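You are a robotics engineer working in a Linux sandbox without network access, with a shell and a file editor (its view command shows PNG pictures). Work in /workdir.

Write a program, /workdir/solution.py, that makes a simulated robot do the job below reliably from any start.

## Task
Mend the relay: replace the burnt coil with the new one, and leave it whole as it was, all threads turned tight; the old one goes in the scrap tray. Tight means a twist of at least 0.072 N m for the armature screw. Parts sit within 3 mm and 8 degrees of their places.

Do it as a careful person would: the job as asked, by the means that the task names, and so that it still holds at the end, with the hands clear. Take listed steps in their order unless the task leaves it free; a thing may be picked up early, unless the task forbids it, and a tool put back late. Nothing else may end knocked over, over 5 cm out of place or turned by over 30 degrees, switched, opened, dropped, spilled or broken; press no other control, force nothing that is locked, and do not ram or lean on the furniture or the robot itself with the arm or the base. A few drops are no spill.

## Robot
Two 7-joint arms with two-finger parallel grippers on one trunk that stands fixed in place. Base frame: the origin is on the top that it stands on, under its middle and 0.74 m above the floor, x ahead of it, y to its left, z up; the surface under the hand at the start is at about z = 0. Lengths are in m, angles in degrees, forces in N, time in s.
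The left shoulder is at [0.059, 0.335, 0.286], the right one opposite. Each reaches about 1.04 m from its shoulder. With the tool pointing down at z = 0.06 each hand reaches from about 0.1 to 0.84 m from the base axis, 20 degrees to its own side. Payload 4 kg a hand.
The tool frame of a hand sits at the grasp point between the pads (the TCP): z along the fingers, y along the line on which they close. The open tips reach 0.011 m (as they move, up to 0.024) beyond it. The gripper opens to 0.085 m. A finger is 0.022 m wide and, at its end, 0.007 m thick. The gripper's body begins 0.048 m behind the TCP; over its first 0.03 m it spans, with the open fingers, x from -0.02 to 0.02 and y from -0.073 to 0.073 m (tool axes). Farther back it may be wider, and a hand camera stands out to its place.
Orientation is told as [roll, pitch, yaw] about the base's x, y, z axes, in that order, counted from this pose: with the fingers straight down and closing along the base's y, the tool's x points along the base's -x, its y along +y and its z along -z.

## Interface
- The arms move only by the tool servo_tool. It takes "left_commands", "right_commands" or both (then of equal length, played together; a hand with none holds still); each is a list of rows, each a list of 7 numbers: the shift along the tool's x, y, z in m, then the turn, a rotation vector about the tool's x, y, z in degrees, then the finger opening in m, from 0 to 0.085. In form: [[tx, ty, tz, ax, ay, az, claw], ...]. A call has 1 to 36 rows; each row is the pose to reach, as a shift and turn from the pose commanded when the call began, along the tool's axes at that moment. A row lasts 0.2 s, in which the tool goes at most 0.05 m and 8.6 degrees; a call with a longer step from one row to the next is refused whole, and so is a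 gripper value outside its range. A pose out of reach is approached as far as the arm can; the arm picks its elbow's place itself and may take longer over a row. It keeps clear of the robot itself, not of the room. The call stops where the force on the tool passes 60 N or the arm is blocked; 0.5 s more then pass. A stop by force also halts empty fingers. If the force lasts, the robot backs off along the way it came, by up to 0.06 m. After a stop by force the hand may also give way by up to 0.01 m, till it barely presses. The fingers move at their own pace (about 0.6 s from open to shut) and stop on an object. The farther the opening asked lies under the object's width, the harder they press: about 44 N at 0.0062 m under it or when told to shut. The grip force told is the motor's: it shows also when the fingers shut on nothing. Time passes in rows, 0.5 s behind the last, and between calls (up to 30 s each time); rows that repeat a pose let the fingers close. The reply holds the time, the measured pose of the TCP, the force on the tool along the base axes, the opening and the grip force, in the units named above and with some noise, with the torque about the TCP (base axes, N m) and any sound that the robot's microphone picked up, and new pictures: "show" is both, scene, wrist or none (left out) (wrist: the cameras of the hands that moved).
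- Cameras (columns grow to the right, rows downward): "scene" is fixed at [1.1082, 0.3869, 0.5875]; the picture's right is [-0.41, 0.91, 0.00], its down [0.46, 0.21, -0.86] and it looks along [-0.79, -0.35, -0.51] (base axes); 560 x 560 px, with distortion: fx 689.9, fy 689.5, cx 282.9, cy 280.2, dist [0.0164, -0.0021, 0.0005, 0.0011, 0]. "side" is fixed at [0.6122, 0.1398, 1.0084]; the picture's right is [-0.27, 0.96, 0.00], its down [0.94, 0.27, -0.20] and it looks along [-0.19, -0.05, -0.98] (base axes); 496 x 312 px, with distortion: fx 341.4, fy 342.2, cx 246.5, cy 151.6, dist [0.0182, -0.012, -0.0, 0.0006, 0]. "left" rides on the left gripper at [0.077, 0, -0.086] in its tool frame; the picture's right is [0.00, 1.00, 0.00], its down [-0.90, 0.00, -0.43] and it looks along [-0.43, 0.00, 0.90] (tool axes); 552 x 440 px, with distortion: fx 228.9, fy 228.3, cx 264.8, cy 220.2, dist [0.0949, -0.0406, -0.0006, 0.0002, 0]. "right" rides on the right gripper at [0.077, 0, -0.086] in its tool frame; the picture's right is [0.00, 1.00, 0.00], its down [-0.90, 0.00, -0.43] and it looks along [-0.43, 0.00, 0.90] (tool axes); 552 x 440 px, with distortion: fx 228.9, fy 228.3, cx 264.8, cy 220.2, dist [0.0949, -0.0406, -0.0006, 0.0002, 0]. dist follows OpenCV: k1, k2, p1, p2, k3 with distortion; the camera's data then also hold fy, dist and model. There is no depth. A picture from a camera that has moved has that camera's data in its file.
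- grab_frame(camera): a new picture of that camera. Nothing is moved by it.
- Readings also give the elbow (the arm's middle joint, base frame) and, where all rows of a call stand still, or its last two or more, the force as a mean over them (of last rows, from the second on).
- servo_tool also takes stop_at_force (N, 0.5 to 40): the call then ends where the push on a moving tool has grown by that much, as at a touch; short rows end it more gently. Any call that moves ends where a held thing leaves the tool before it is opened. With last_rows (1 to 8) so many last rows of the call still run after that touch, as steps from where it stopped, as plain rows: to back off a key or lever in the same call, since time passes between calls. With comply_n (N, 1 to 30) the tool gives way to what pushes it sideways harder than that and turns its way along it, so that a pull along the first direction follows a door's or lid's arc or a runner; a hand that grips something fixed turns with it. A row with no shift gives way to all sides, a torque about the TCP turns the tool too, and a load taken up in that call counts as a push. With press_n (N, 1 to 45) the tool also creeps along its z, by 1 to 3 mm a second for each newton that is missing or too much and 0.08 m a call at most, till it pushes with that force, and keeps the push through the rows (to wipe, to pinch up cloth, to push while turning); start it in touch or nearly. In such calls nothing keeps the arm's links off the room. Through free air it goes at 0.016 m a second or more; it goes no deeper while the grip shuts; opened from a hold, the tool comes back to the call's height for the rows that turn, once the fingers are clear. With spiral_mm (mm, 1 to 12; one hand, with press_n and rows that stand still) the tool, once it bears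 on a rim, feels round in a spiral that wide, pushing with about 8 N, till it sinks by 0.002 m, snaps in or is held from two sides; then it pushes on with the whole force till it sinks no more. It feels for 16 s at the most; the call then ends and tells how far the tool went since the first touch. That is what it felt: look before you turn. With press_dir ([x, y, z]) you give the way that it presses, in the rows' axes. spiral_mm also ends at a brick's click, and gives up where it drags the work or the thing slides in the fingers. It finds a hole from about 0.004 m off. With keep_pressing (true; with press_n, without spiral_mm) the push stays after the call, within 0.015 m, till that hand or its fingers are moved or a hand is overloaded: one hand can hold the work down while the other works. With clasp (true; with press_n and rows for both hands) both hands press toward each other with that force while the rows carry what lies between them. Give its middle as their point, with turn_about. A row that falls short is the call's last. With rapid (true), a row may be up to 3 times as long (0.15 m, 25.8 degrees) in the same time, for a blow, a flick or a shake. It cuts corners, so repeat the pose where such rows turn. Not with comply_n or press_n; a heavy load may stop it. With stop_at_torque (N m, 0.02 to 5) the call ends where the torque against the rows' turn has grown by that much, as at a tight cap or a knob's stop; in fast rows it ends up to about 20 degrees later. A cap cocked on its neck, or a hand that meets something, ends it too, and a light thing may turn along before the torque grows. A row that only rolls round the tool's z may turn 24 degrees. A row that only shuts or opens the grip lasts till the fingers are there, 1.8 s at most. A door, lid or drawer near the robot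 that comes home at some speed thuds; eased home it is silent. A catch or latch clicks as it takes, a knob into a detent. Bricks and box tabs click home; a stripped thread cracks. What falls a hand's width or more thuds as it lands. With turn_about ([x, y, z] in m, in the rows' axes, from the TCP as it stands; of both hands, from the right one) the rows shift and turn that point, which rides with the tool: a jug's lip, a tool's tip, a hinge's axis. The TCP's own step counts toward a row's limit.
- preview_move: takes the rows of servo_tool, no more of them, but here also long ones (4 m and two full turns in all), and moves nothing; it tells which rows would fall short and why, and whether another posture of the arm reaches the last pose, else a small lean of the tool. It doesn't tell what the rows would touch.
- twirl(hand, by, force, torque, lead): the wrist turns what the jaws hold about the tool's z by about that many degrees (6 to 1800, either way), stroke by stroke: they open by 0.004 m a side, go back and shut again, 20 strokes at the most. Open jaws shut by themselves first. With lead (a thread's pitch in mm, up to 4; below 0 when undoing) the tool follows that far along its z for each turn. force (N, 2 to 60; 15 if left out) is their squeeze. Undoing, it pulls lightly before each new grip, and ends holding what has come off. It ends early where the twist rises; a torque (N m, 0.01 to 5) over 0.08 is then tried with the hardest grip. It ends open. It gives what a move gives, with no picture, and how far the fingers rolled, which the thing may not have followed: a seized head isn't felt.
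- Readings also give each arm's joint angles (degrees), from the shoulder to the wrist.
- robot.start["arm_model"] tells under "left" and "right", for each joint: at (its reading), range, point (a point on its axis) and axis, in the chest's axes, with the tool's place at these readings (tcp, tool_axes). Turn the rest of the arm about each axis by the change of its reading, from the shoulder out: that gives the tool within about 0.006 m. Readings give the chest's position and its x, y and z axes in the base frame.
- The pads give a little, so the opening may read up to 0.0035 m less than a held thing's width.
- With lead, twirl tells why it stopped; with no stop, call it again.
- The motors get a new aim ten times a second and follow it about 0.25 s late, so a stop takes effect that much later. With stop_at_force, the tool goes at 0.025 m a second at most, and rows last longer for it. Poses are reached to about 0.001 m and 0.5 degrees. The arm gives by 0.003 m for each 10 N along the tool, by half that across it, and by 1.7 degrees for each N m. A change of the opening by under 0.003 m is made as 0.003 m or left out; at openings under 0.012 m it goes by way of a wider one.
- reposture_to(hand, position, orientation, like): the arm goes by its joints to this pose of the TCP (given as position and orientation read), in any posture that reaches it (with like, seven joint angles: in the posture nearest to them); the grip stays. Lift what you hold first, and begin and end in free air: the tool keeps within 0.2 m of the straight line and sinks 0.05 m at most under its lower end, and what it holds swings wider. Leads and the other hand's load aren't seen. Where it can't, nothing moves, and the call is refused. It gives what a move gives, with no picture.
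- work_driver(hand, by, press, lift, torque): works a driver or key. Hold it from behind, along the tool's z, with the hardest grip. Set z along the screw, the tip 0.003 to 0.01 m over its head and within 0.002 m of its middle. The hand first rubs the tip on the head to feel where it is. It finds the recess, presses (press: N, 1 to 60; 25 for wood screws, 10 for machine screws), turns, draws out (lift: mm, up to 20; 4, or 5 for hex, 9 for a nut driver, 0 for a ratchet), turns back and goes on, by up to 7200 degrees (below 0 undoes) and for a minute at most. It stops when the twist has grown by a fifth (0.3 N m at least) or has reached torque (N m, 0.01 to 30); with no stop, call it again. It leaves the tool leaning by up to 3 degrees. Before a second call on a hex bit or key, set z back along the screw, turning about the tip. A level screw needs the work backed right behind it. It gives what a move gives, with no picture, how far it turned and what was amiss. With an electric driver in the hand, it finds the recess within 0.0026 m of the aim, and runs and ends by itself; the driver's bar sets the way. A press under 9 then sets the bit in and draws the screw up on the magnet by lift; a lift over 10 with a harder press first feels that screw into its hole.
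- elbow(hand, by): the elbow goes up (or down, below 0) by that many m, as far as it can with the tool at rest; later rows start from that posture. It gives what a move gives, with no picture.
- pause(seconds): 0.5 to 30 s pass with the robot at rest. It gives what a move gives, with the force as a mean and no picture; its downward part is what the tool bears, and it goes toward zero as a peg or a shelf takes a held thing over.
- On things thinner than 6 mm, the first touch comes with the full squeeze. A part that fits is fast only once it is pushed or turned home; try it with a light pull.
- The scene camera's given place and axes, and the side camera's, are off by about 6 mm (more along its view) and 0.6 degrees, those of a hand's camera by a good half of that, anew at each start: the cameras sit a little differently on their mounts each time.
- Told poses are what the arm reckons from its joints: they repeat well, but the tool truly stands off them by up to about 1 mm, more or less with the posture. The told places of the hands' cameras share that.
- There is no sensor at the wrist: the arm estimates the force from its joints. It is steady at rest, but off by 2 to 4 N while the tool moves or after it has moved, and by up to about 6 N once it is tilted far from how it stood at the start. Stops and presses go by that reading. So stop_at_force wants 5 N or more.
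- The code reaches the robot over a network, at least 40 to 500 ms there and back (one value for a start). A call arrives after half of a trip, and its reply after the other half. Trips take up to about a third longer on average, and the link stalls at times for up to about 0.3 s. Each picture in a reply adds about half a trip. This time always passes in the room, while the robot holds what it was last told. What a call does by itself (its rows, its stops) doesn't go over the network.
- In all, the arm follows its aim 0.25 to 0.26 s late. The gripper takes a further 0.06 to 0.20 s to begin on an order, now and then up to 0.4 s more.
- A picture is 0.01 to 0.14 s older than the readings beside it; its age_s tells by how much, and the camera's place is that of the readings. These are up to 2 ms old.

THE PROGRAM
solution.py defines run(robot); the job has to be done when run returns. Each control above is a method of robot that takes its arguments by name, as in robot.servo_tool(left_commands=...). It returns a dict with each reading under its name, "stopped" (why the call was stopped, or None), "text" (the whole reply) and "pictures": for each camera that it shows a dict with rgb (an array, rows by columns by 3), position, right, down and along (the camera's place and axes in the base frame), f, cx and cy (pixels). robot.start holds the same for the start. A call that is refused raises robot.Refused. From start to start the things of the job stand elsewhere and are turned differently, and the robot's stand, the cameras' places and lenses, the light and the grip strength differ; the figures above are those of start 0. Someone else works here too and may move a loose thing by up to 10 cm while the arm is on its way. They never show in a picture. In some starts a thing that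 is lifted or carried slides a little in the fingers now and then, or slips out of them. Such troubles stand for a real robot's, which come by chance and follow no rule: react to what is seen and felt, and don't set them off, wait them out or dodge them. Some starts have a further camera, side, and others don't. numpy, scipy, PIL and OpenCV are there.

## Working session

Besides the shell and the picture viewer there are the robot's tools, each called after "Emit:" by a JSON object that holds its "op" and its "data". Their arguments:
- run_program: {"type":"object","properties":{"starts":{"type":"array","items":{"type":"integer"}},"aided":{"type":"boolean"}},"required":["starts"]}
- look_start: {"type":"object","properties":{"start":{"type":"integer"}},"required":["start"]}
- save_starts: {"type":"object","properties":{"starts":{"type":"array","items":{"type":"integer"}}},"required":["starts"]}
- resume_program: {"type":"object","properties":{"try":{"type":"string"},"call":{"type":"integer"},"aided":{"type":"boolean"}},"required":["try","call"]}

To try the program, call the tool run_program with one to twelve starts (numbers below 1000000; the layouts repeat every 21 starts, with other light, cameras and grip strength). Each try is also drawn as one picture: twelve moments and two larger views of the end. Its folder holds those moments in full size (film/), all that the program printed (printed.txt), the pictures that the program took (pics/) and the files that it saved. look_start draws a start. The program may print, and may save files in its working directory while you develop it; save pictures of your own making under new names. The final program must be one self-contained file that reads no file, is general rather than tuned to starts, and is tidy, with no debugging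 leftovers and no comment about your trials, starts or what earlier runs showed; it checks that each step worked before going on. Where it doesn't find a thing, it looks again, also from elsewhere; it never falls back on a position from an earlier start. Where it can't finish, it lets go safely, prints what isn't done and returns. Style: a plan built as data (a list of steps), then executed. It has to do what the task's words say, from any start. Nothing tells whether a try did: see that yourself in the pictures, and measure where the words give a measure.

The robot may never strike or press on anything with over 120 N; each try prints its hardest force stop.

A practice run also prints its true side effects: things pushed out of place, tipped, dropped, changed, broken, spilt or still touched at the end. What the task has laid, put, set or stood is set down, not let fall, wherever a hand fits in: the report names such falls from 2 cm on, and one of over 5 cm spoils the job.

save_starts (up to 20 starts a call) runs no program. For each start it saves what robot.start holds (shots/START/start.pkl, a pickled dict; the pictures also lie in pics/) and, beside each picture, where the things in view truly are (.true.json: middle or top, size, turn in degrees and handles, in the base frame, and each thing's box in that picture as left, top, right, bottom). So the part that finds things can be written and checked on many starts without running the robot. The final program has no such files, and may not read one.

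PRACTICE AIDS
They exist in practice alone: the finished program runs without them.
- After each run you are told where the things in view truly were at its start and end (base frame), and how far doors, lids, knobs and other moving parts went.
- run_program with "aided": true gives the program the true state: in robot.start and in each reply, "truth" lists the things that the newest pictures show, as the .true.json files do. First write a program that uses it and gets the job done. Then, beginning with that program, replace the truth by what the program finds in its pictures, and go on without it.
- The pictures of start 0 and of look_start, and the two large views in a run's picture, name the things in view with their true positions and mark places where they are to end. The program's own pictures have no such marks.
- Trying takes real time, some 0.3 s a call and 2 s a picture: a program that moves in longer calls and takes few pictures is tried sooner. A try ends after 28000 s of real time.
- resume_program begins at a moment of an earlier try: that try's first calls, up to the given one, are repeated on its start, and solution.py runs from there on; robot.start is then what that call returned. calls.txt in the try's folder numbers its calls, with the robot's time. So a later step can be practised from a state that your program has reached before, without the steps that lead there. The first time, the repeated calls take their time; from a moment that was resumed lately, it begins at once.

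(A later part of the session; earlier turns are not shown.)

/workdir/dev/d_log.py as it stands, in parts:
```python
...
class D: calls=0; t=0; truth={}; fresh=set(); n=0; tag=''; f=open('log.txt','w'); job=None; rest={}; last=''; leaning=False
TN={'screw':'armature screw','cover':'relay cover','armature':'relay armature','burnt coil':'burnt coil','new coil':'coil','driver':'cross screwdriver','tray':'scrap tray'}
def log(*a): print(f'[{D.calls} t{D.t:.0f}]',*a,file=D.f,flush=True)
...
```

```bash
cd /workdir; for d in runs/079_*; do echo "## $d"; grep -E "DROP|TROUBLE|(AT|MOVED) relay cover|snap" $d/log.txt | tail -n +2 | sed "s/\['.*//; s/relay cover //; s/TROUBLE Retry //" | grep -v "Slipped the cover was" | cut -c1-100; done
```

```text
## runs/079_start0
[21 t107] DROP cover 19 26 roll 43 [131.71 153.96  76.38]
[24 t118] AT [0.556, 0.342, 0.028] yaw 144.0 tilt 90
[46 t187] AT [0.64, 0.27, 0.044] yaw 180.0 tilt 90
[59 t225] the cover has to be stood up first 
[66 t246] AT [0.62, 0.27, 0.036] yaw 90.0 tilt 180
[84 t298] the cover has to be stood up first 
[88 t313] AT [0.62, 0.29, 0.044] yaw -90.0 tilt 90
[101 t344] the cover has to be stood up first 
[105 t358] AT [0.64, 0.291, 0.036] yaw -90.0 tilt 0
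[124 t410] DROP cover 10 27 roll 50 [101.6  118.2   76.49]
[127 t418] AT [0.6, 0.198, 0.036] yaw -66.0 tilt 0
[158 t507] TEXT 
[159 t509] AT [0.45, 0.07, 0.06] yaw 0.0 tilt 0
## runs/079_start10
[22 t103] DROP cover 6 26 roll 0 [ 17.4   29.02 155.99]
[24 t108] AT [0.482, 0.312, 0.028] yaw -171.0 tilt 90
[65 t221] AT [0.602, 0.237, 0.044] yaw 179.0 tilt 90
[78 t249] the cover has to be stood up first 
[83 t266] AT [0.62, 0.269, 0.036] yaw -90.0 tilt 0
[100 t309] DROP cover 18 25 roll -33 [ 29.86  49.29 156.28]
[103 t319] AT [0.794, 0.191, 0.032] yaw 44.0 tilt 97
[156 t549] TROUBLE Stuck the cover is nowhere to be seen 
## runs/079_start111
[20 t111] DROP cover 6 23 roll 0 [ 10.54  30.48 156.14]
[22 t116] AT [0.625, 0.257, 0.036] yaw 89.0 tilt 180
[37 t165] the cover stands the other way up 
[59 t219] AT [0.62, 0.289, 0.044] yaw -90.0 tilt 90
[72 t245] the cover has to be stood up first 
[79 t262] AT [0.64, 0.29, 0.036] yaw -90.0 tilt 0
[97 t306] DROP cover 9 25 roll -38 [ 51.62 127.12  76.15]
[100 t313] AT [0.543, 0.206, 0.028] yaw -45.0 tilt 90
[118 t368] the cover has to be stood up first 
[119 t375] TROUBLE Slipped the cover slipped from the left hand 
[120 t377] AT [0.674, 0.245, 0.044] yaw 171.0 tilt 90
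[135 t430] the cover has to be stood up first 
[142 t450] AT [0.62, 0.27, 0.036] yaw -90.0 tilt 0
[169 t513] TEXT 
[170 t515] AT [0.55, 0.07, 0.06] yaw 180.0 tilt 0
## runs/079_start119
[21 t103] DROP cover 17 26 roll 0 [ 69.73 116.1   77.27]
[24 t111] AT [0.567, 0.203, 0.036] yaw -167.0 tilt 0
[49 t182] AT [0.622, 0.27, 0.036] yaw 180.0 tilt 0
[68 t220] DROP cover 16 23 roll 0 [ 32.71  53.7  156.31]
[71 t227] AT [0.526, 0.241, 0.028] yaw -143.0 tilt 90
[94 t308] the cover has to be stood up first 
[101 t327] AT [0.64, 0.269, 0.044] yaw -180.0 tilt 90
[114 t363] the cover has to be stood up first 
[118 t379] AT [0.62, 0.27, 0.036] yaw -90.0 tilt 0
[131 t410] the cover stands the other way up 
[154 t482] TEXT 
[155 t484] AT [0.5, 0.07, 0.06] yaw 179.0 tilt 0
## runs/079_start12
[22 t101] DROP cover 12 26 roll -45 [ 63.88  75.76 115.18]
[25 t109] AT [0.524, 0.12, 0.053] yaw -139.0 tilt 23
[52 t260] TROUBLE Stuck the cover is nowhere to be seen 
## runs/079_start13
[22 t104] DROP cover 22 26 roll -47 [109.28 181.81  76.24]
[25 t114] AT [0.612, 0.246, 0.036] yaw 174.0 tilt 0
[55 t186] AT [0.624, 0.27, 0.036] yaw -180.0 tilt 0
[74 t222] DROP cover 12 23 roll 0 [ 48.8   79.04 104.84]
[77 t228] AT [0.538, 0.212, 0.028] yaw -172.0 tilt 90
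[95 t280] the cover has to be stood up first 
[96 t284] TROUBLE Slipped the cover slipped from the left hand 
[97 t286] AT [0.591, 0.181, 0.028] yaw -130.0 tilt 90
[113 t343] the cover has to be stood up first 
[120 t361] AT [0.641, 0.27, 0.044] yaw -180.0 tilt 90
[133 t393] the cover has to be stood up first 
[140 t412] AT [0.62, 0.27, 0.036] yaw -90.0 tilt 0
[152 t442] the cover stands the other way up 
[179 t504] TEXT 
[180 t506] AT [0.5, 0.07, 0.06] yaw -180.0 tilt 0
## runs/079_start2
[20 t105] DROP cover 14 26 roll 0 [55.27 91.59 86.53]
[23 t113] AT [0.526, 0.175, 0.036] yaw 168.0 tilt 0
[34 t148] MOVED [0.48, 0.228, 0.036] yaw 170.0 tilt 0
[38 t160] the cover has been moved 
[61 t225] AT [0.621, 0.269, 0.036] yaw -180.0 tilt 0
[80 t264] DROP cover 17 23 roll 0 [ 24.22  40.16 156.17]
[83 t272] AT [0.546, 0.258, 0.028] yaw -153.0 tilt 90
[109 t371] the cover has been moved 
[113 t396] the cover has been moved 
[117 t412] the cover is not where it was 
[134 t517] the cover has to be stood up first 
[141 t531] AT [0.619, 0.27, 0.028] yaw 180.0 tilt 90
[147 t543] the cover is not where it was 
[164 t619] the cover has to be stood up first 
[171 t633] AT [0.6, 0.27, 0.028] yaw 180.0 tilt 90
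[185 t679] the cover has to be stood up first 
[192 t700] AT [0.62, 0.269, 0.044] yaw 0.0 tilt 90
[205 t730] the cover has to be stood up first 
[212 t751] AT [0.62, 0.269, 0.036] yaw 90.0 tilt 0
[225 t780] the cover stands the other way up 
## runs/079_start3
[20 t88] DROP cover 9 23 roll 0 [ 25.57  72.84 134.82]
[23 t94] AT [0.561, 0.238, 0.028] yaw 148.0 tilt 90
[45 t157] AT [0.641, 0.27, 0.044] yaw -180.0 tilt 90
[58 t198] the cover has to be stood up first 
[84 t262] AT [0.62, 0.269, 0.036] yaw 90.0 tilt 180
[85 t264] the cover has to be stood up first 
[92 t280] AT [0.641, 0.27, 0.044] yaw -90.0 tilt 90
[105 t306] the cover has to be stood up first 
[110 t320] AT [0.64, 0.291, 0.036] yaw -89.0 tilt 0
[129 t364] DROP cover 13 25 roll 0 [38.73 93.58 88.94]
[132 t370] AT [0.588, 0.176, 0.036] yaw -37.0 tilt 0
[159 t437] TEXT 
[160 t439] AT [0.55, 0.07, 0.06] yaw 0.0 tilt 0
## runs/079_start4
[21 t99] DROP cover 5 24 roll 0 [  6.93  18.91 156.68]
[23 t105] AT [0.553, 0.149, 0.089] yaw 180.0 tilt 55
[34 t137] the fingers met something on their way to the cover 
[38 t143] MOVED [0.553, 0.144, 0.09] yaw -179.0 tilt 47
[38 t143] the fingers met something on their way to the cover 
[39 t146] MOVED [0.553, 0.148, 0.089] yaw 180.0 tilt 53
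[42 t150] the fingers met something on their way to the cover 
[46 t156] MOVED [0.553, 0.144, 0.09] yaw -179.0 tilt 48
[46 t156] the fingers met something on their way to the cover 
[47 t158] MOVED [0.553, 0.148, 0.089] yaw 180.0 tilt 53
[50 t162] MOVED [0.553, 0.144, 0.09] yaw 180.0 tilt 48
[50 t162] the fingers met something on their way to the cover 
[51 t165] MOVED [0.553, 0.148, 0.089] yaw 180.0 tilt 53
[54 t169] the fingers met something on their way to the cover 
[58 t175] the fingers met something on their way to the cover 
[62 t181] MOVED [0.553, 0.144, 0.09] yaw -180.0 tilt 48
[62 t181] the fingers met something on their way to the cover 
[63 t184] MOVED [0.553, 0.148, 0.089] yaw -180.0 tilt 53
[66 t188] the fingers met something on their way to the cover 
## runs/079_start5
[21 t100] DROP cover 7 26 roll 0 [ 20.06  44.48 156.58]
[24 t105] AT [0.545, 0.427, 0.028] yaw 125.0 tilt 90
[95 t364] the cover has been moved 
[111 t419] AT [0.601, 0.34, 0.044] yaw 0.0 tilt 90
[124 t446] the cover has to be stood up first 
[132 t472] AT [0.601, 0.34, 0.036] yaw 90.0 tilt 0
[145 t500] the cover stands the other way up 
[162 t534] DROP cover 7 25 roll 0 [ 64.84 143.28  76.39]
[165 t539] AT [0.564, 0.259, 0.036] yaw 51.0 tilt 0
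[194 t616] TEXT 
[195 t618] AT [0.5, 0.12, 0.06] yaw 0.0 tilt 0
## runs/079_start8
[20 t96] DROP cover 16 26 roll 39 [ 64.97 107.87  79.91]
[23 t106] AT [0.52, 0.29, 0.028] yaw 155.0 tilt 90
[47 t174] AT [0.64, 0.269, 0.044] yaw -180.0 tilt 90
[60 t202] the cover has to be stood up first 
[88 t267] AT [0.622, 0.27, 0.036] yaw 90.0 tilt 180
[89 t269] the cover has to be stood up first 
[93 t283] AT [0.621, 0.289, 0.044] yaw -90.0 tilt 90
[105 t307] the cover has to be stood up first 
[109 t320] AT [0.641, 0.289, 0.036] yaw -90.0 tilt 0
[126 t362] DROP cover 22 26 roll 0 [ 12.33  18.7  156.56]
[129 t369] AT [0.501, 0.068, 0.068] yaw -17.0 tilt 0
[145 t410] the grip on the cover is not right 
[161 t448] the grip on the cover is not right 
[177 t488] the grip on the cover is not right 
[191 t524] the grip on the cover is not right 
[207 t564] the grip on the cover is not right 
[223 t603] the grip on the cover is not right 
## runs/079_start9
[22 t91] DROP cover 17 32 roll 42 [95.5  87.38 75.78]
[25 t100] AT [0.512, 0.256, 0.028] yaw -147.0 tilt 90
[49 t163] AT [0.64, 0.27, 0.044] yaw -180.0 tilt 90
[60 t192] the cover has to be stood up first 
[67 t211] AT [0.62, 0.27, 0.036] yaw -90.0 tilt 0
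[80 t240] the cover stands the other way up 
[95 t270] DROP cover 11 26 roll 0 [95.46 87.13 77.  ]
[98 t276] AT [0.523, 0.182, 0.036] yaw -120.0 tilt 0
[130 t357] TEXT 
[131 t359] AT [0.4, 0.07, 0.06] yaw 180.0 tilt 0
```

```bash
cd /workdir && for s in 12; do awk '/DROP/{p=1} p' runs/079_start$s/log.txt | grep -E "search|lower" | cut -c1-150; done; echo; awk '/^\[103 /{p=1} p' runs/079_start10/log.txt | grep -E "search|lower" | cut -c1-150; echo; awk '/^\[129 /{p=1} p' runs/079_start8/log.txt | head -12 | cut -c1-150;  awk '/^\[83 /{p=1} p' runs/079_start2/log.txt | grep -E "search|lower|TROUB|_pick|_release" | head -50 | cut -c1-140
```

```text
[28 t116]  search cover 009_find 0.42 [518.64 129.35  27.6 ] err [ -5.36   9.35 -25.4 ] yaw -4.8 tilt 90/23
[38 t146]  search cover 012_find 0.24 [571.71 173.4   35.35] err [ 47.71  53.4  -17.65] yaw 5.7 tilt 0/23
[40 t168]  search cover 013_find 0.33 [482.77 -38.17  27.6 ] err [ -41.23 -158.17  -25.4 ] yaw 50.6 tilt 90/23
[42 t185]  search cover 014_find 0.28 [413.19 113.65  35.35] err [-110.81   -6.35  -17.65] yaw -41.8 tilt 0/23
[44 t203]  search cover 015_find 0.27 [193.21 114.14  43.8 ] err [-330.79   -5.86   -9.2 ] yaw -28.0 tilt 90/23
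[46 t213]  search cover 016_find 0.40 [924.65 231.37  43.8 ] err [400.65 111.37  -9.2 ] yaw -75.8 tilt 90/23
[48 t226]  search cover 017_find 0.28 [528.26 355.92  43.8 ] err [  4.26 235.92  -9.2 ] yaw -45.0 tilt 90/23
[50 t241]  search cover 018_find 0.30 [269.86 367.99  35.35] err [-254.14  247.99  -17.65] yaw -0.4 tilt 0/23
[52 t260]  search cover 019_find 0.29 [166.67 330.3   35.35] err [-357.33  210.3   -17.65] yaw 45.3 tilt 0/23

[110 t350]  lower None -12.0 [480.1  70.5] q [ 31.  37.  -0.  93.   0.  50. -31.] None
[113 t357]  search cover 023_find 0.41 [572.5  350.9   28.45] err [-221.5   159.9    -3.55] yaw -43.6 tilt 90/97
[123 t388]  search cover 026_find 0.33 [471.61 352.77  44.65] err [-322.39  161.77   12.65] yaw -45.9 tilt 90/97
[125 t412]  search cover 027_find 0.43 [488.61 336.33  28.45] err [-305.39  145.33   -3.55] yaw -44.7 tilt 90/97
[135 t443]  search cover 030_find 0.29 [412.92 359.95  44.65] err [-381.08  168.95   12.65] yaw -49.3 tilt 90/97
[137 t463]  search cover 031_find 0.39 [249.89 141.95  44.65] err [-544.11  -49.05   12.65] yaw -9.1 tilt 90/97
[139 t476]  search cover 032_find 0.35 [883.24 358.17  36.2 ] err [ 89.24 167.17   4.2 ] yaw -36.9 tilt 0/97
[141 t489]  search cover 033_find 0.38 [784.66 190.19  44.65] err [-9.34 -0.81 12.65] yaw -2.3 tilt 90/97
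[143 t502]  search cover 034_find 0.56 [263.2  148.65  44.65] err [-530.8   -42.35   12.65] yaw -11.6 tilt 90/97
[149 t527]  search cover 037_find 0.48 [294.59 169.87  36.2 ] err [-499.41  -21.13    4.2 ] yaw -9.0 tilt 0/97

[129 t369] AT relay cover [0.501, 0.068, 0.068] yaw -17.0 tilt 0
[130 t371] == fit_cover
[137 t396]  lower None 8.6 [479.1  68.8] q [ 32.  36.   0.  92.  -0.  53. -31.] None
[145 t410]  close left False 0.085 [-0.1, -1.4, 1.7] [0.1, 0.0, -179.8] q [ 31.  41.   0.  91.  -0.  48. -31.]
[145 t410] TROUBLE Retry the grip on the cover is not right ['fit_cover:1895', 'lift:1621', 'pick:1461']
[145 t410] == recover
[146 t412] == fit_cover
[153 t435]  lower None 8.6 [479.8  69.1] q [ 32.  36.  -0.  92.   0.  53. -31.] None
[161 t448]  close left False 0.0846 [0.9, -3.0, 1.7] [0.0, 0.3, -179.8] q [ 31.  41.   0.  91.   0.  48. -31.]
[161 t448] TROUBLE Retry the grip on the cover is not right ['fit_cover:1895', 'lift:1621', 'pick:1461']
[161 t448] == recover
[162 t450] == fit_cover
[90 t302]  lower None -11.7 [480.1  69.8] q [ 32.  37.  -0.  94.   0.  49. -32.] None
[93 t310]  search cover 020_find 0.54 [544.38 264.65  27.72] err [-1.62  6.65 -0.28] yaw 78.1 tilt 90/90
[103 t341]  search cover 023_find 0.47 [556.19 246.07  43.92] err [ 10.19 -11.93  15.92] yaw -1.0 tilt 90/90
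[109 t371]  match cover loose 025_pick 0.11 d [-13.27  10.8    0.  ] err [-0.57 -4.5  15.92] yaw -11.3 tilt 90/90
[109 t371]  match cover loose 025_pick 0.52 d [ 0.04 -0.02  0.  ] err [  6.14 132.78   7.47] yaw -33.0 tilt 0/90
[109 t371]  match cover loose 025_pick 0.47 d [0.14 0.01 0.  ] err [ 37.5  136.49  15.92] yaw -66.0 tilt 90/90
[109 t371]  match cover loose 025_pick 0.60 d [ 0.13 -0.08  0.  ] err [  9.56 131.46  -0.28] yaw 82.8 tilt 90/90
[109 t371]  search cover 025_pick 0.60 [555.56 389.46  27.72] err [  9.56 131.46  -0.28] yaw 82.8 tilt 90/90
[109 t371] TROUBLE Retry the cover has been moved ['fit_cover:1895', 'lift:1621', 'pick:1437', 'look:1431']
[113 t396]  match cover loose 026_pick 0.10 d [ -2.37 -10.64   0.  ] err [  7.2  120.82  -0.28] yaw -85.7 tilt 90/90
[113 t396]  match cover loose 026_pick 0.37 d [ 0.   -0.01  0.  ] err [-13.74  88.59   7.47] yaw 80.4 tilt 0/90
[113 t396]  match cover loose 026_pick 0.32 d [ 1.15 -2.29  0.  ] err [-15.5   74.21  15.92] yaw -5.5 tilt 90/90
[113 t396]  match cover loose 026_pick 0.61 d [ 0.29 -0.77  0.  ] err [-0.39 -2.21 -0.28] yaw -6.3 tilt 90/90
[113 t396]  search cover 026_pick 0.61 [545.61 255.79  27.72] err [-0.39 -2.21 -0.28] yaw -6.3 tilt 90/90
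[113 t396] TROUBLE Retry the cover has been moved ['fit_cover:1895', 'lift:1621', 'pick:1437', 'look:1431']
[117 t412]  match cover loose 027_pick 0.14 d [ -4.99 -11.87   0.  ] err [ -5.38 -14.08  -0.28] yaw -18.4 tilt 90/90
[117 t412]  match cover loose 027_pick 0.50 d [-3.44 -3.72  0.  ] err [86.22 82.05  7.47] yaw -14.0 tilt 0/90
[117 t412]  match cover loose 027_pick 0.44 d [-0.18  0.08  0.  ] err [51.89 60.75 15.92] yaw -22.5 tilt 90/90
[117 t412]  match cover loose 027_pick 0.44 d [-0.04 -0.01  0.  ] err [-0.44 78.48 -0.28] yaw 73.6 tilt 90/90
[117 t412]  search cover 027_pick 0.50 [632.22 340.05  35.47] err [86.22 82.05  7.47] yaw -14.0 tilt 0/90
[117 t412] TROUBLE Retry the cover is not where it was ['fit_cover:1895', 'lift:1621', 'pick:1437', 'look:1429', 'follow:1286']
[120 t440]  search cover 028_find 0.71 [546.19 256.29  27.72] err [ 0.19 -1.71 -0.28] yaw 0.6 tilt 90/90
[126 t468]  match cover loose 030_pick 0.59 d [ 0.54 -0.66  0.  ] err [ 0.63 -1.44 -0.28] yaw -0.2 tilt 90/90
[127 t473]  match cover loose 031_pick 0.47 d [ 0.89 -0.3   0.  ] err [ 1.52 -1.74 -0.28] yaw 0.2 tilt 90/90
[127 t473]  match cover loose 031_pick 0.26 d [0.01 0.02 0.  ] err [-57.78  52.55   7.47] yaw -85.1 tilt 0/90
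[127 t473]  match cover loose 031_pick 0.31 d [-1.64  4.14  0.  ] err [-40.4   93.18  15.92] yaw -29.7 tilt 90/90
[127 t473]  match cover loose 031_pick 0.47 d [ 0. -0.  0.] err [ 1.52 -1.74 -0.28] yaw 0.1 tilt 90/90
[127 t473]  search cover 031_pick 0.47 [547.52 256.26  27.72] err [ 1.52 -1.74 -0.28] yaw 0.1 tilt 90/90
[134 t517] TROUBLE Retry the cover has to be stood up first ['fit_cover:1897']
[140 t530]  lower cover 0.4 [620.3 269.8] q [ -3.  52. -16.  80.  16.  51. 162.] err [ 0.99 -0.2   0.13] yaw -0.1 tilt 90/91
[143 t535]  match cover parked 032_release 0.55 d [-0.76 -1.93  0.  ] err [ 0.22 -2.13 -0.28] yaw 0.0 tilt 90/90
[147 t543]  match cover parked 033_pick 0.35 d [ 0.96 -0.11  0.  ] err [ 1.18 -2.24 -0.28] yaw -0.0 tilt 90/90
[147 t543]  match cover loose 033_pick 0.33 d [-0.84 -0.18  0.  ] err [-59.55  75.66   7.47] yaw -82.2 tilt 0/90
[147 t543]  match cover loose 033_pick 0.35 d [-0.1  -0.01  0.  ] err [35.87 85.49 15.92] yaw -18.1 tilt 90/90
[147 t543]  match cover loose 033_pick 0.35 d [ 0.02 -0.01  0.  ] err [ 1.2  -2.22 -0.28] yaw -0.0 tilt 90/90
[147 t543]  search cover 033_pick 0.35 [654.87 355.49  43.92] err [35.87 85.49 15.92] yaw -18.1 tilt 90/90
[147 t543] TROUBLE Retry the cover is not where it was ['fit_cover:1895', 'lift:1621', 'pick:1437', 'look:1429', 'follow:1286']
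[150 t572]  search cover 034_find 0.76 [618.42 268.24  27.72] err [-0.58 -1.76 -0.28] yaw 0.3 tilt 90/90
[156 t600]  match cover loose 036_pick 0.60 d [ 0.63 -0.54  0.  ] err [-0.01 -1.98 -0.28] yaw 0.0 tilt 90/90
[157 t606]  match cover loose 037_pick 0.67 d [ 0.52 -0.14  0.  ] err [ 0.51 -2.11 -0.28] yaw -0.1 tilt 90/90
[164 t619] TROUBLE Retry the cover has to be stood up first ['fit_cover:1897']
[170 t632]  lower cover 0.1 [601.3 270.1] q [ -2.  50. -15.  84.  15.  48. 162.] err [ 0.91  0.05 -0.18] yaw -0.1 tilt 90/90
[173 t636]  match cover parked 038_release 0.58 d [-0.26 -1.26  0.  ] err [ 0.65 -1.21 -0.19] yaw -0.4 tilt 90/90
[177 t644]  match cover parked 039_pick 0.38 d [-0.2   0.09  0.  ] err [ 0.45 -1.12 -0.19] yaw -0.6 tilt 90/90
[177 t644]  match cover loose 039_pick 0.37 d [1.12 1.68 0.  ] err [105.16  92.56   7.47] yaw -24.8 tilt 0/90
[177 t644]  match cover loose 039_pick 0.35 d [-2.72 -0.09  0.  ] err [62.46 89.09 15.92] yaw -19.7 tilt 90/90
[177 t644]  match cover loose 039_pick 0.38 d [-0.05 -0.01  0.  ] err [ 0.61 -1.77 -0.28] yaw 0.3 tilt 90/90
[177 t644]  search cover 039_pick 0.38 [600.61 268.23  27.72] err [ 0.61 -1.77 -0.28] yaw 0.3 tilt 90/90
[178 t666]  match cover parked 040_pick 0.63 d [ 2.39 -0.49  0.  ] err [ 2.84 -1.61 -0.19] yaw -0.5 tilt 90/90
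[185 t679] TROUBLE Retry the cover has to be stood up first ['fit_cover:1897']
```

```bash
cd /workdir && cat dev/m_view.py; grep -n "cover" -A3 dev/m_parts.py; sed -n 124,176p dev/m_shape.py
```

```text
# ---------------------------------------------------------------- pictures

class View:
    """A picture of a hand's camera."""

    def __init__(self, picture, hand):
        self.hand, self.tool, self.fingers = hand, hand.pose, fingers(hand.width)
        self.rgb = picture['rgb'].astype(np.float32)
        self.soft = np.sqrt(self.rgb + 4)
        self.size = vec(*self.rgb.shape[1::-1])
        self.focal = vec(picture['f'], picture.get('fy', picture['f']))
        self.middle = vec(picture['cx'], picture['cy'])
        self.distortion = vec(*picture.get('dist', [0] * 5))

    @property
    def pose(self):
        return self.tool @ self.hand.mount

    def pixels(self, points):
        """Where points given in the camera's axes show."""
        depth = np.maximum(points[..., 2], 1e-3)
        x, y = points[..., 0] / depth, points[..., 1] / depth
        r = np.minimum(x * x + y * y, 2.5)
        k1, k2, p1, p2, k3 = self.distortion
        gain = 1 + r * (k1 + r * (k2 + r * k3))
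        return np.stack([x * gain + 2 * p1 * x * y + p2 * (r + 2 * x * x),
                         y * gain + p1 * (r + 2 * y * y) + 2 * p2 * x * y], -1) * self.focal + self.middle

    def project(self, points):
        return self.pixels(apply(inv(self.pose), points))

    def rays(self, pixels):
        matrix = np.array([[self.focal[0], 0, self.middle[0]], [0, self.focal[1], self.middle[1]], [0, 0, 1]])
        q = cv2.undistortPoints(np.array(pixels, float).reshape(-1, 1, 2), matrix, self.distortion)[:, 0]
        return np.c_[q, np.ones(len(q))]

    def on_level(self, pixels, height):
        """Where the rays of these pixels meet a level plane."""
        rays = self.rays(pixels) @ self.pose[:3, :3].T
        return self.pose[:3, 3] + rays * (height - self.pose[2, 3]) / np.minimum(rays[:, 2:], -1e-3)

    def sees(self, points):
        """Which of these points are in the picture and not behind the fingers."""
        uv = self.project(points)
        inside = ((uv > 5) & (uv < self.size - 5)).all(1)
        return inside & ~hidden(self.fingers, apply(inv(self.tool), points), self.hand.mount[:3, 3])

    def visible(self, solids, pose, points, others):
        shown = self.sees(apply(pose, points))
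        for blockers, place in [(solids, pose), *others]:
            to_local = inv(place)
            shown &= ~hidden(blockers, apply(to_local @ pose, points), apply(to_local, self.pose[:3, 3]))
        return shown

    def outline(self, solids, pose, spacing, others=()):
        """Visible edge points of a shape, so many pixels apart, and the edges' normals in the picture."""
        eye = apply(inv(pose), self.pose[:3, 3])
        parts = [s.edges(eye, spacing * max(norm(eye), 0.1) / self.focal[0]) for s in solids]
        points, ways = (np.vstack([part[i] for part in parts]) for i in (0, 1))
        along = self.project(apply(pose, points + 1e-3 * ways)) - self.project(apply(pose, points))
        length = np.linalg.norm(along, axis=1)
        keep = length > 0.3e-3 * self.focal[0] / max(norm(eye), 0.2)
        if others is not None:
            keep &= self.visible(solids, pose, points, others)
        return points[keep], along[keep, ::-1] * (1, -1) / length[keep, None]

    def nearest_edges(self, pixels, normals, reach):
        """Offset along each normal to the likeliest edge, and that edge's strength."""
        steps = np.arange(-reach - 1.5, reach + 1.51, 0.5)
        across = normals[:, None, None] * steps[:, None, None]
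        along = (normals[:, ::-1] * (1, -1))[:, None, None] * vec(-1.5, 0, 1.5)[:, None]
        profile = sample(self.soft, pixels[:, None, None] + across + along, cv2.INTER_CUBIC).mean(2)
        slope = np.linalg.norm(profile[:, 3:] - profile[:, :-3], axis=2)
        steps = (steps[3:] + steps[:-3]) / 2
        peaks = slope[:, 1:-1] * ((slope[:, 1:-1] >= slope[:, :-2]) & (slope[:, 1:-1] > slope[:, 2:]))
        best = np.argmax(np.sqrt(peaks) * np.exp(-0.25 * (steps[1:-1] / (0.6 * reach)) ** 2), 1)
        rows = np.arange(len(best))
        a, b, c = (slope[rows, best + i] for i in range(3))
        between = np.clip(0.25 * (a - c) / np.minimum(a - 2 * b + c, -1e-6), -0.5, 0.5)
        return steps[best + 1] + between, peaks[rows, best]

    def room(self):
        """1 where the picture shows the room, 0 on the fingers and along the border."""
        columns, rows = (np.arange(2, n, 4) for n in self.size)
        pixels = np.stack(np.meshgrid(columns, rows), -1).reshape(-1, 2)
        free = self.sees(apply(self.pose, self.rays(pixels))).reshape(len(rows), -1)
        return cv2.resize(free.astype(np.float32), self.rgb.shape[1::-1])

    def tones(self):
        """For each pixel: red against green, green against blue, and brightness against the picture's usual."""
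        r, g, b = cv2.split(cv2.GaussianBlur(self.rgb, None, 0.7) + 2)
        return (r - g) / (r + g), (g - b) / (g + b), (r + g + b) / np.median((r + g + b)[self.room > 0.5])

    def tints(self):
        """For each colour, how well each pixel has it, from 0 to 1."""
        warm, golden, light = self.tones
        grey = ramp(warm, -0.1, -0.05) * ramp(warm, 0.16, 0.1) * ramp(golden, 0.3, 0.2)
        maps = {'red': ramp(warm, 0.13, 0.21) * ramp(golden, 0.3, 0.2),
                'yellow': ramp(golden, 0.17, 0.3) * ramp(warm, -0.05, 0.02) * ramp(warm, 0.26, 0.19),
                'brown': ramp(warm, 0.06, 0.11) * ramp(warm, 0.32, 0.26) * ramp(light, 1.3, 0.9),
                'dark': np.maximum(grey * ramp(light, 1.3, 0.9), ramp(light, 0.5, 0.35)),
                'pale': grey * ramp(light, 1.0, 1.3),
                'green': cv2.erode(ramp(warm, -0.005, -0.03) * self.room, np.ones((13, 13))),
                'steel': grey * ramp(warm, -0.035, -0.01),
                'white': grey * ramp(light, 1.4, 1.6)}
        return {colour: tint * self.room for colour, tint in maps.items()}

    def slopes(self):
        """For each of eight directions, how strong an edge runs across it near each pixel."""
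        soft = cv2.GaussianBlur(self.soft, None, 0.8)
        dx, dy = (cv2.Sobel(soft, -1, i, 1 - i, scale=0.2) for i in (1, 0))
        maps = [np.linalg.norm(dx * math.cos(a) + dy * math.sin(a), axis=2) for a in np.arange(8) * np.pi / 8]
        maps = [np.maximum(maps[i] - 1.5 * maps[i - 4], 0) * self.room for i in range(8)]
        return np.array([cv2.GaussianBlur(cv2.dilate(m, np.ones((3, 3))), None, 0.7) for m in maps])

    def lines(self):
        """The same for edges that are faint but long and straight, with the picture's grain taken off."""
        x, y = np.meshgrid(*[np.arange(-9, 10)] * 2)
        maps = []
        for a in np.arange(8) * np.pi / 8:
            across, along = x * math.cos(a) + y * math.sin(a), y * math.cos(a) - x * math.sin(a)
            kernel = across * np.exp(-0.5 * (across / 1.1) ** 2 - 0.5 * (along / 4) ** 2)
            maps.append(np.linalg.norm(cv2.filter2D(self.soft, -1, 2 * kernel / abs(kernel).sum()), axis=2))
        maps = np.array([cv2.dilate(m, np.ones((3, 3))) for m in maps])
        return np.maximum(maps - 1.2 * np.median(maps[:, self.tints['green'] > 0.5]) - 0.5 * np.roll(maps, 4, 0), 0)

    def clutter(self, points):
        """The share of these points that shows something other than bare table."""
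        cells = self.cells(points, np.zeros((1, 3)))
        return np.maximum(ramp(self.slopes.max(0)[cells], 0.5, 1.0), self.tints['white'][cells]).mean()

    def blobs(self, colour):
        """Middle and area of each patch of a colour."""
        _, _, stats, middles = cv2.connectedComponentsWithStats((self.tints[colour] > 0.5).astype(np.uint8))
        return [(m, area) for m, area in zip(middles[1:], stats[1:, cv2.CC_STAT_AREA]) if area > 8]

    def cells(self, points, shifts):
        uv = np.clip(self.project(points + shifts[:, None]), 0, self.size - 1).round().astype(int)
        return uv[..., 1], uv[..., 0]

    def silhouette(self, part, pose, shifts):
        """How well the part's silhouette stands out from the green table, for each of the shifts."""
        eye, size = self.pose[:3, 3], norm(part.high - part.low)
        way = apply(pose, part.middle) - eye
        across = np.linalg.svd([way])[2][1:]
        points = eye + way + grid(0.6 * size, 0.04 * size, across)
        covered = hidden(part.solids, apply(inv(pose), points + 0.2 * (points - eye)), apply(inv(pose), eye))
        model, seen = covered - covered.mean(), self.tones[0][self.cells(points, shifts)]
        seen = seen - seen.mean(1, keepdims=True)
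        return seen @ model / (norm(model) * np.sqrt((seen * seen + 1e-4).sum(1)))

    def likeness(self, part, pose, shifts=np.zeros((1, 3)), others=()):
        """How much the picture looks like the part at this pose, from 0 to 1, for each of the shifts."""
        if part.tiny:
            return self.silhouette(part, pose, shifts)
        others = [(part.unseen, pose), *others]
        points, normals = self.outline(part.solids, pose, 5, others)
        direction = np.round(np.arctan2(normals[:, 1], normals[:, 0]) * 8 / np.pi).astype(int) % 8
        cells = self.cells(apply(pose, points), shifts)
        strength = np.tanh((self.lines if part.clear else self.slopes)[(direction, *cells)] / part.faint)
        if part.clear:
            weights = 1 + (apply(pose, points)[:, 2] > apply(pose, part.points)[:, 2].max() - 0.002)
            counted = weights * self.tints['green'][cells]
            return (counted * strength).sum(1) / (0.5 * counted.sum(1) + 0.5 * weights.sum() + 12)
        pixels = self.project(apply(pose, points))
        weights = 1 / np.exp(-((pixels - pixels[:, None]) ** 2).sum(2) / 8).sum(1)
        tints, shares = [], []
        for colour, skin in part.paint.items():
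            shown = skin[self.visible(part.solids, pose, skin, others)]
            if len(shown) > 3:
                tints.append(self.tints[colour][self.cells(apply(pose, shown), shifts)].mean(1))
                shares.append(min(len(shown) / len(skin), 0.14) ** 2)
        return strength @ weights / (weights.sum() + 6) * (0.2 + 0.8 * np.average(tints, 0, shares) if tints else 1)


def ramp(x, zero, one):
    return np.clip((x - zero) / (one - zero), 0, 1)


def sample(image, pixels, method=cv2.INTER_LINEAR):
    rows = pixels.astype(np.float32).reshape(len(pixels), -1, 2)
    found = cv2.remap(image, rows, None, method, borderMode=cv2.BORDER_REPLICATE)
    return found.reshape(*pixels.shape[:-1], -1)


def nudge(x):
    return frame(x[:3], rot(*x[3:6]))


def fit_edges(sightings, freedom, reaches=(4, 3, 2, 1.5, 1.5), faint=1.0):
    """Parameters, a priori zero within freedom, that put shapes' edges on those in the pictures.

    A sighting is (view, solids, place, others): place(x) gives the shape's pose for the
    parameters x, and others are the (solids, pose) that may stand in front of it.
    """
    freedom = vec(*freedom)
    x, free = 0 * freedom, np.flatnonzero(freedom)
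    for reach in reaches:
        rows = [np.zeros((0, len(free) + 2))]
        for view, solids, place, others in sightings:
            points, normals = view.outline(solids, place(x), 4, others)
            if len(points):
                pixels = view.project(apply(place(x), points))
                moved = [view.project(apply(place(x + 1e-3 * freedom * (np.arange(len(x)) == i)), points))
                         for i in free]
                slopes = ((np.array(moved) - pixels) * normals).sum(2) * 1e3
                rows.append(np.column_stack([*view.nearest_edges(pixels, normals, reach), *slopes]))
        rows = np.vstack(rows)
        offset, strength, J = rows[:, 0], rows[:, 1], rows[:, 2:]
        step = np.zeros(len(free))
        for _ in range(6):
            weight = np.minimum(strength / faint, 1) / (1 + ((offset - J @ step) / (0.3 * reach)) ** 2) ** 2
            step = np.linalg.solve(J.T @ (weight[:, None] * J) + np.eye(len(free)),
                                   J.T @ (weight * offset) - x[free] / freedom[free])
        x[free] += step * freedom[free]
    return x
30:SEATS = {'cover': shift(z=0.025), 'armature': shift(0.008, 0, 0.077),
31-         'burnt coil': shift(0.006, 0, 0.032), 'new coil': shift(0.006, 0, 0.032)}
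32-
33-
--
45:             Part('cover', COVER, period=180, faint=0.15, sure=0.5,
46-                  rests=(STILL, shift(z=0.0437) @ turn(y=90), shift(z=0.0275) @ turn(x=90))),
47-             Part('armature', ARMATURE, STRIP, ('red', (0, 0, 9), 24), sure=0.55, twin=flat(-0.012, 0, 0, 180),
48-                  rests=(STILL, shift(z=0.0112) @ turn(x=90), shift(z=0.0112) @ turn(x=-90),
class Part:
    """A thing's shape, and what is known of its pose in the base frame.

    solids show in pictures and unseen ones only take up room. mark is the colour, middle and size
    of the patch that gives it away, period the turn after which it looks the same, faint the
    strength of its edges, sure the likeness that counts as seeing it, rests its poses on a level
    top, the proper one first, and twin the turn end for end after which it looks nearly the same.
    Its state is lost, loose (found as it happens to lie), parked (put on the bare table), held or
    fitted (in the relay).
    """

    def __init__(self, name, solids, unseen=(), mark=None, period=360, faint=1.0, sure=0.42, rests=(STILL,), twin=None):
        self.name, self.solids, self.unseen = name, solids, unseen
        self.period, self.faint, self.sure, self.rests, self.twin = period, faint, sure, rests, twin
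        self.colour, self.mark, self.patch = (mark[0], vec(*mark[1]) / 1000, mark[2] / 1000) if mark else (None,) * 3
        bulk = [*solids, *unseen]
        self.low, self.high = np.min([s.low for s in bulk], 0), np.max([s.high for s in bulk], 0)
        self.middle = (self.low + self.high) / 2
        self.points = np.vstack([s.skin(0.009) for s in bulk])
        self.clear, self.tiny, self.paint = solids[0].colour == 'clear', norm(self.high - self.low) < 0.02, {}
        for s in solids:
            if s.colour and not self.clear:
                skin = s.skin(0.12 * norm(s.high - s.low))
                self.paint[s.colour] = np.vstack([self.paint.get(s.colour, skin[:0]), skin])
        self.pose = None
        self.state = 'lost'

    @property
    def centre(self):
        return apply(self.pose, self.middle)

    def lose(self):
        self.state = 'lost'


class Relief:
    """The heights of some parts on the table, grown sideways by a margin."""

    def __init__(self, parts, top, margin):
        heights = np.full((400, 400), top, np.float32)
        for part in parts:
            points = apply(part.pose, part.points)
            np.maximum.at(heights, self.cells(points), points[:, 2])
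        disc = cv2.getStructuringElement(cv2.MORPH_ELLIPSE, [2 * round(margin / 0.004) + 1] * 2)
        self.heights = cv2.dilate(heights, disc)

    @staticmethod
    def cells(points):
        return tuple(np.clip((points[:, :2] + (0.3, 0.7)) / 0.004, 0, 399).astype(int).T)

    def sunk(self, points):
        """How deep the deepest of these points lies under the relief."""
        return (self.heights[self.cells(points)] - points[:, 2]).max()
```

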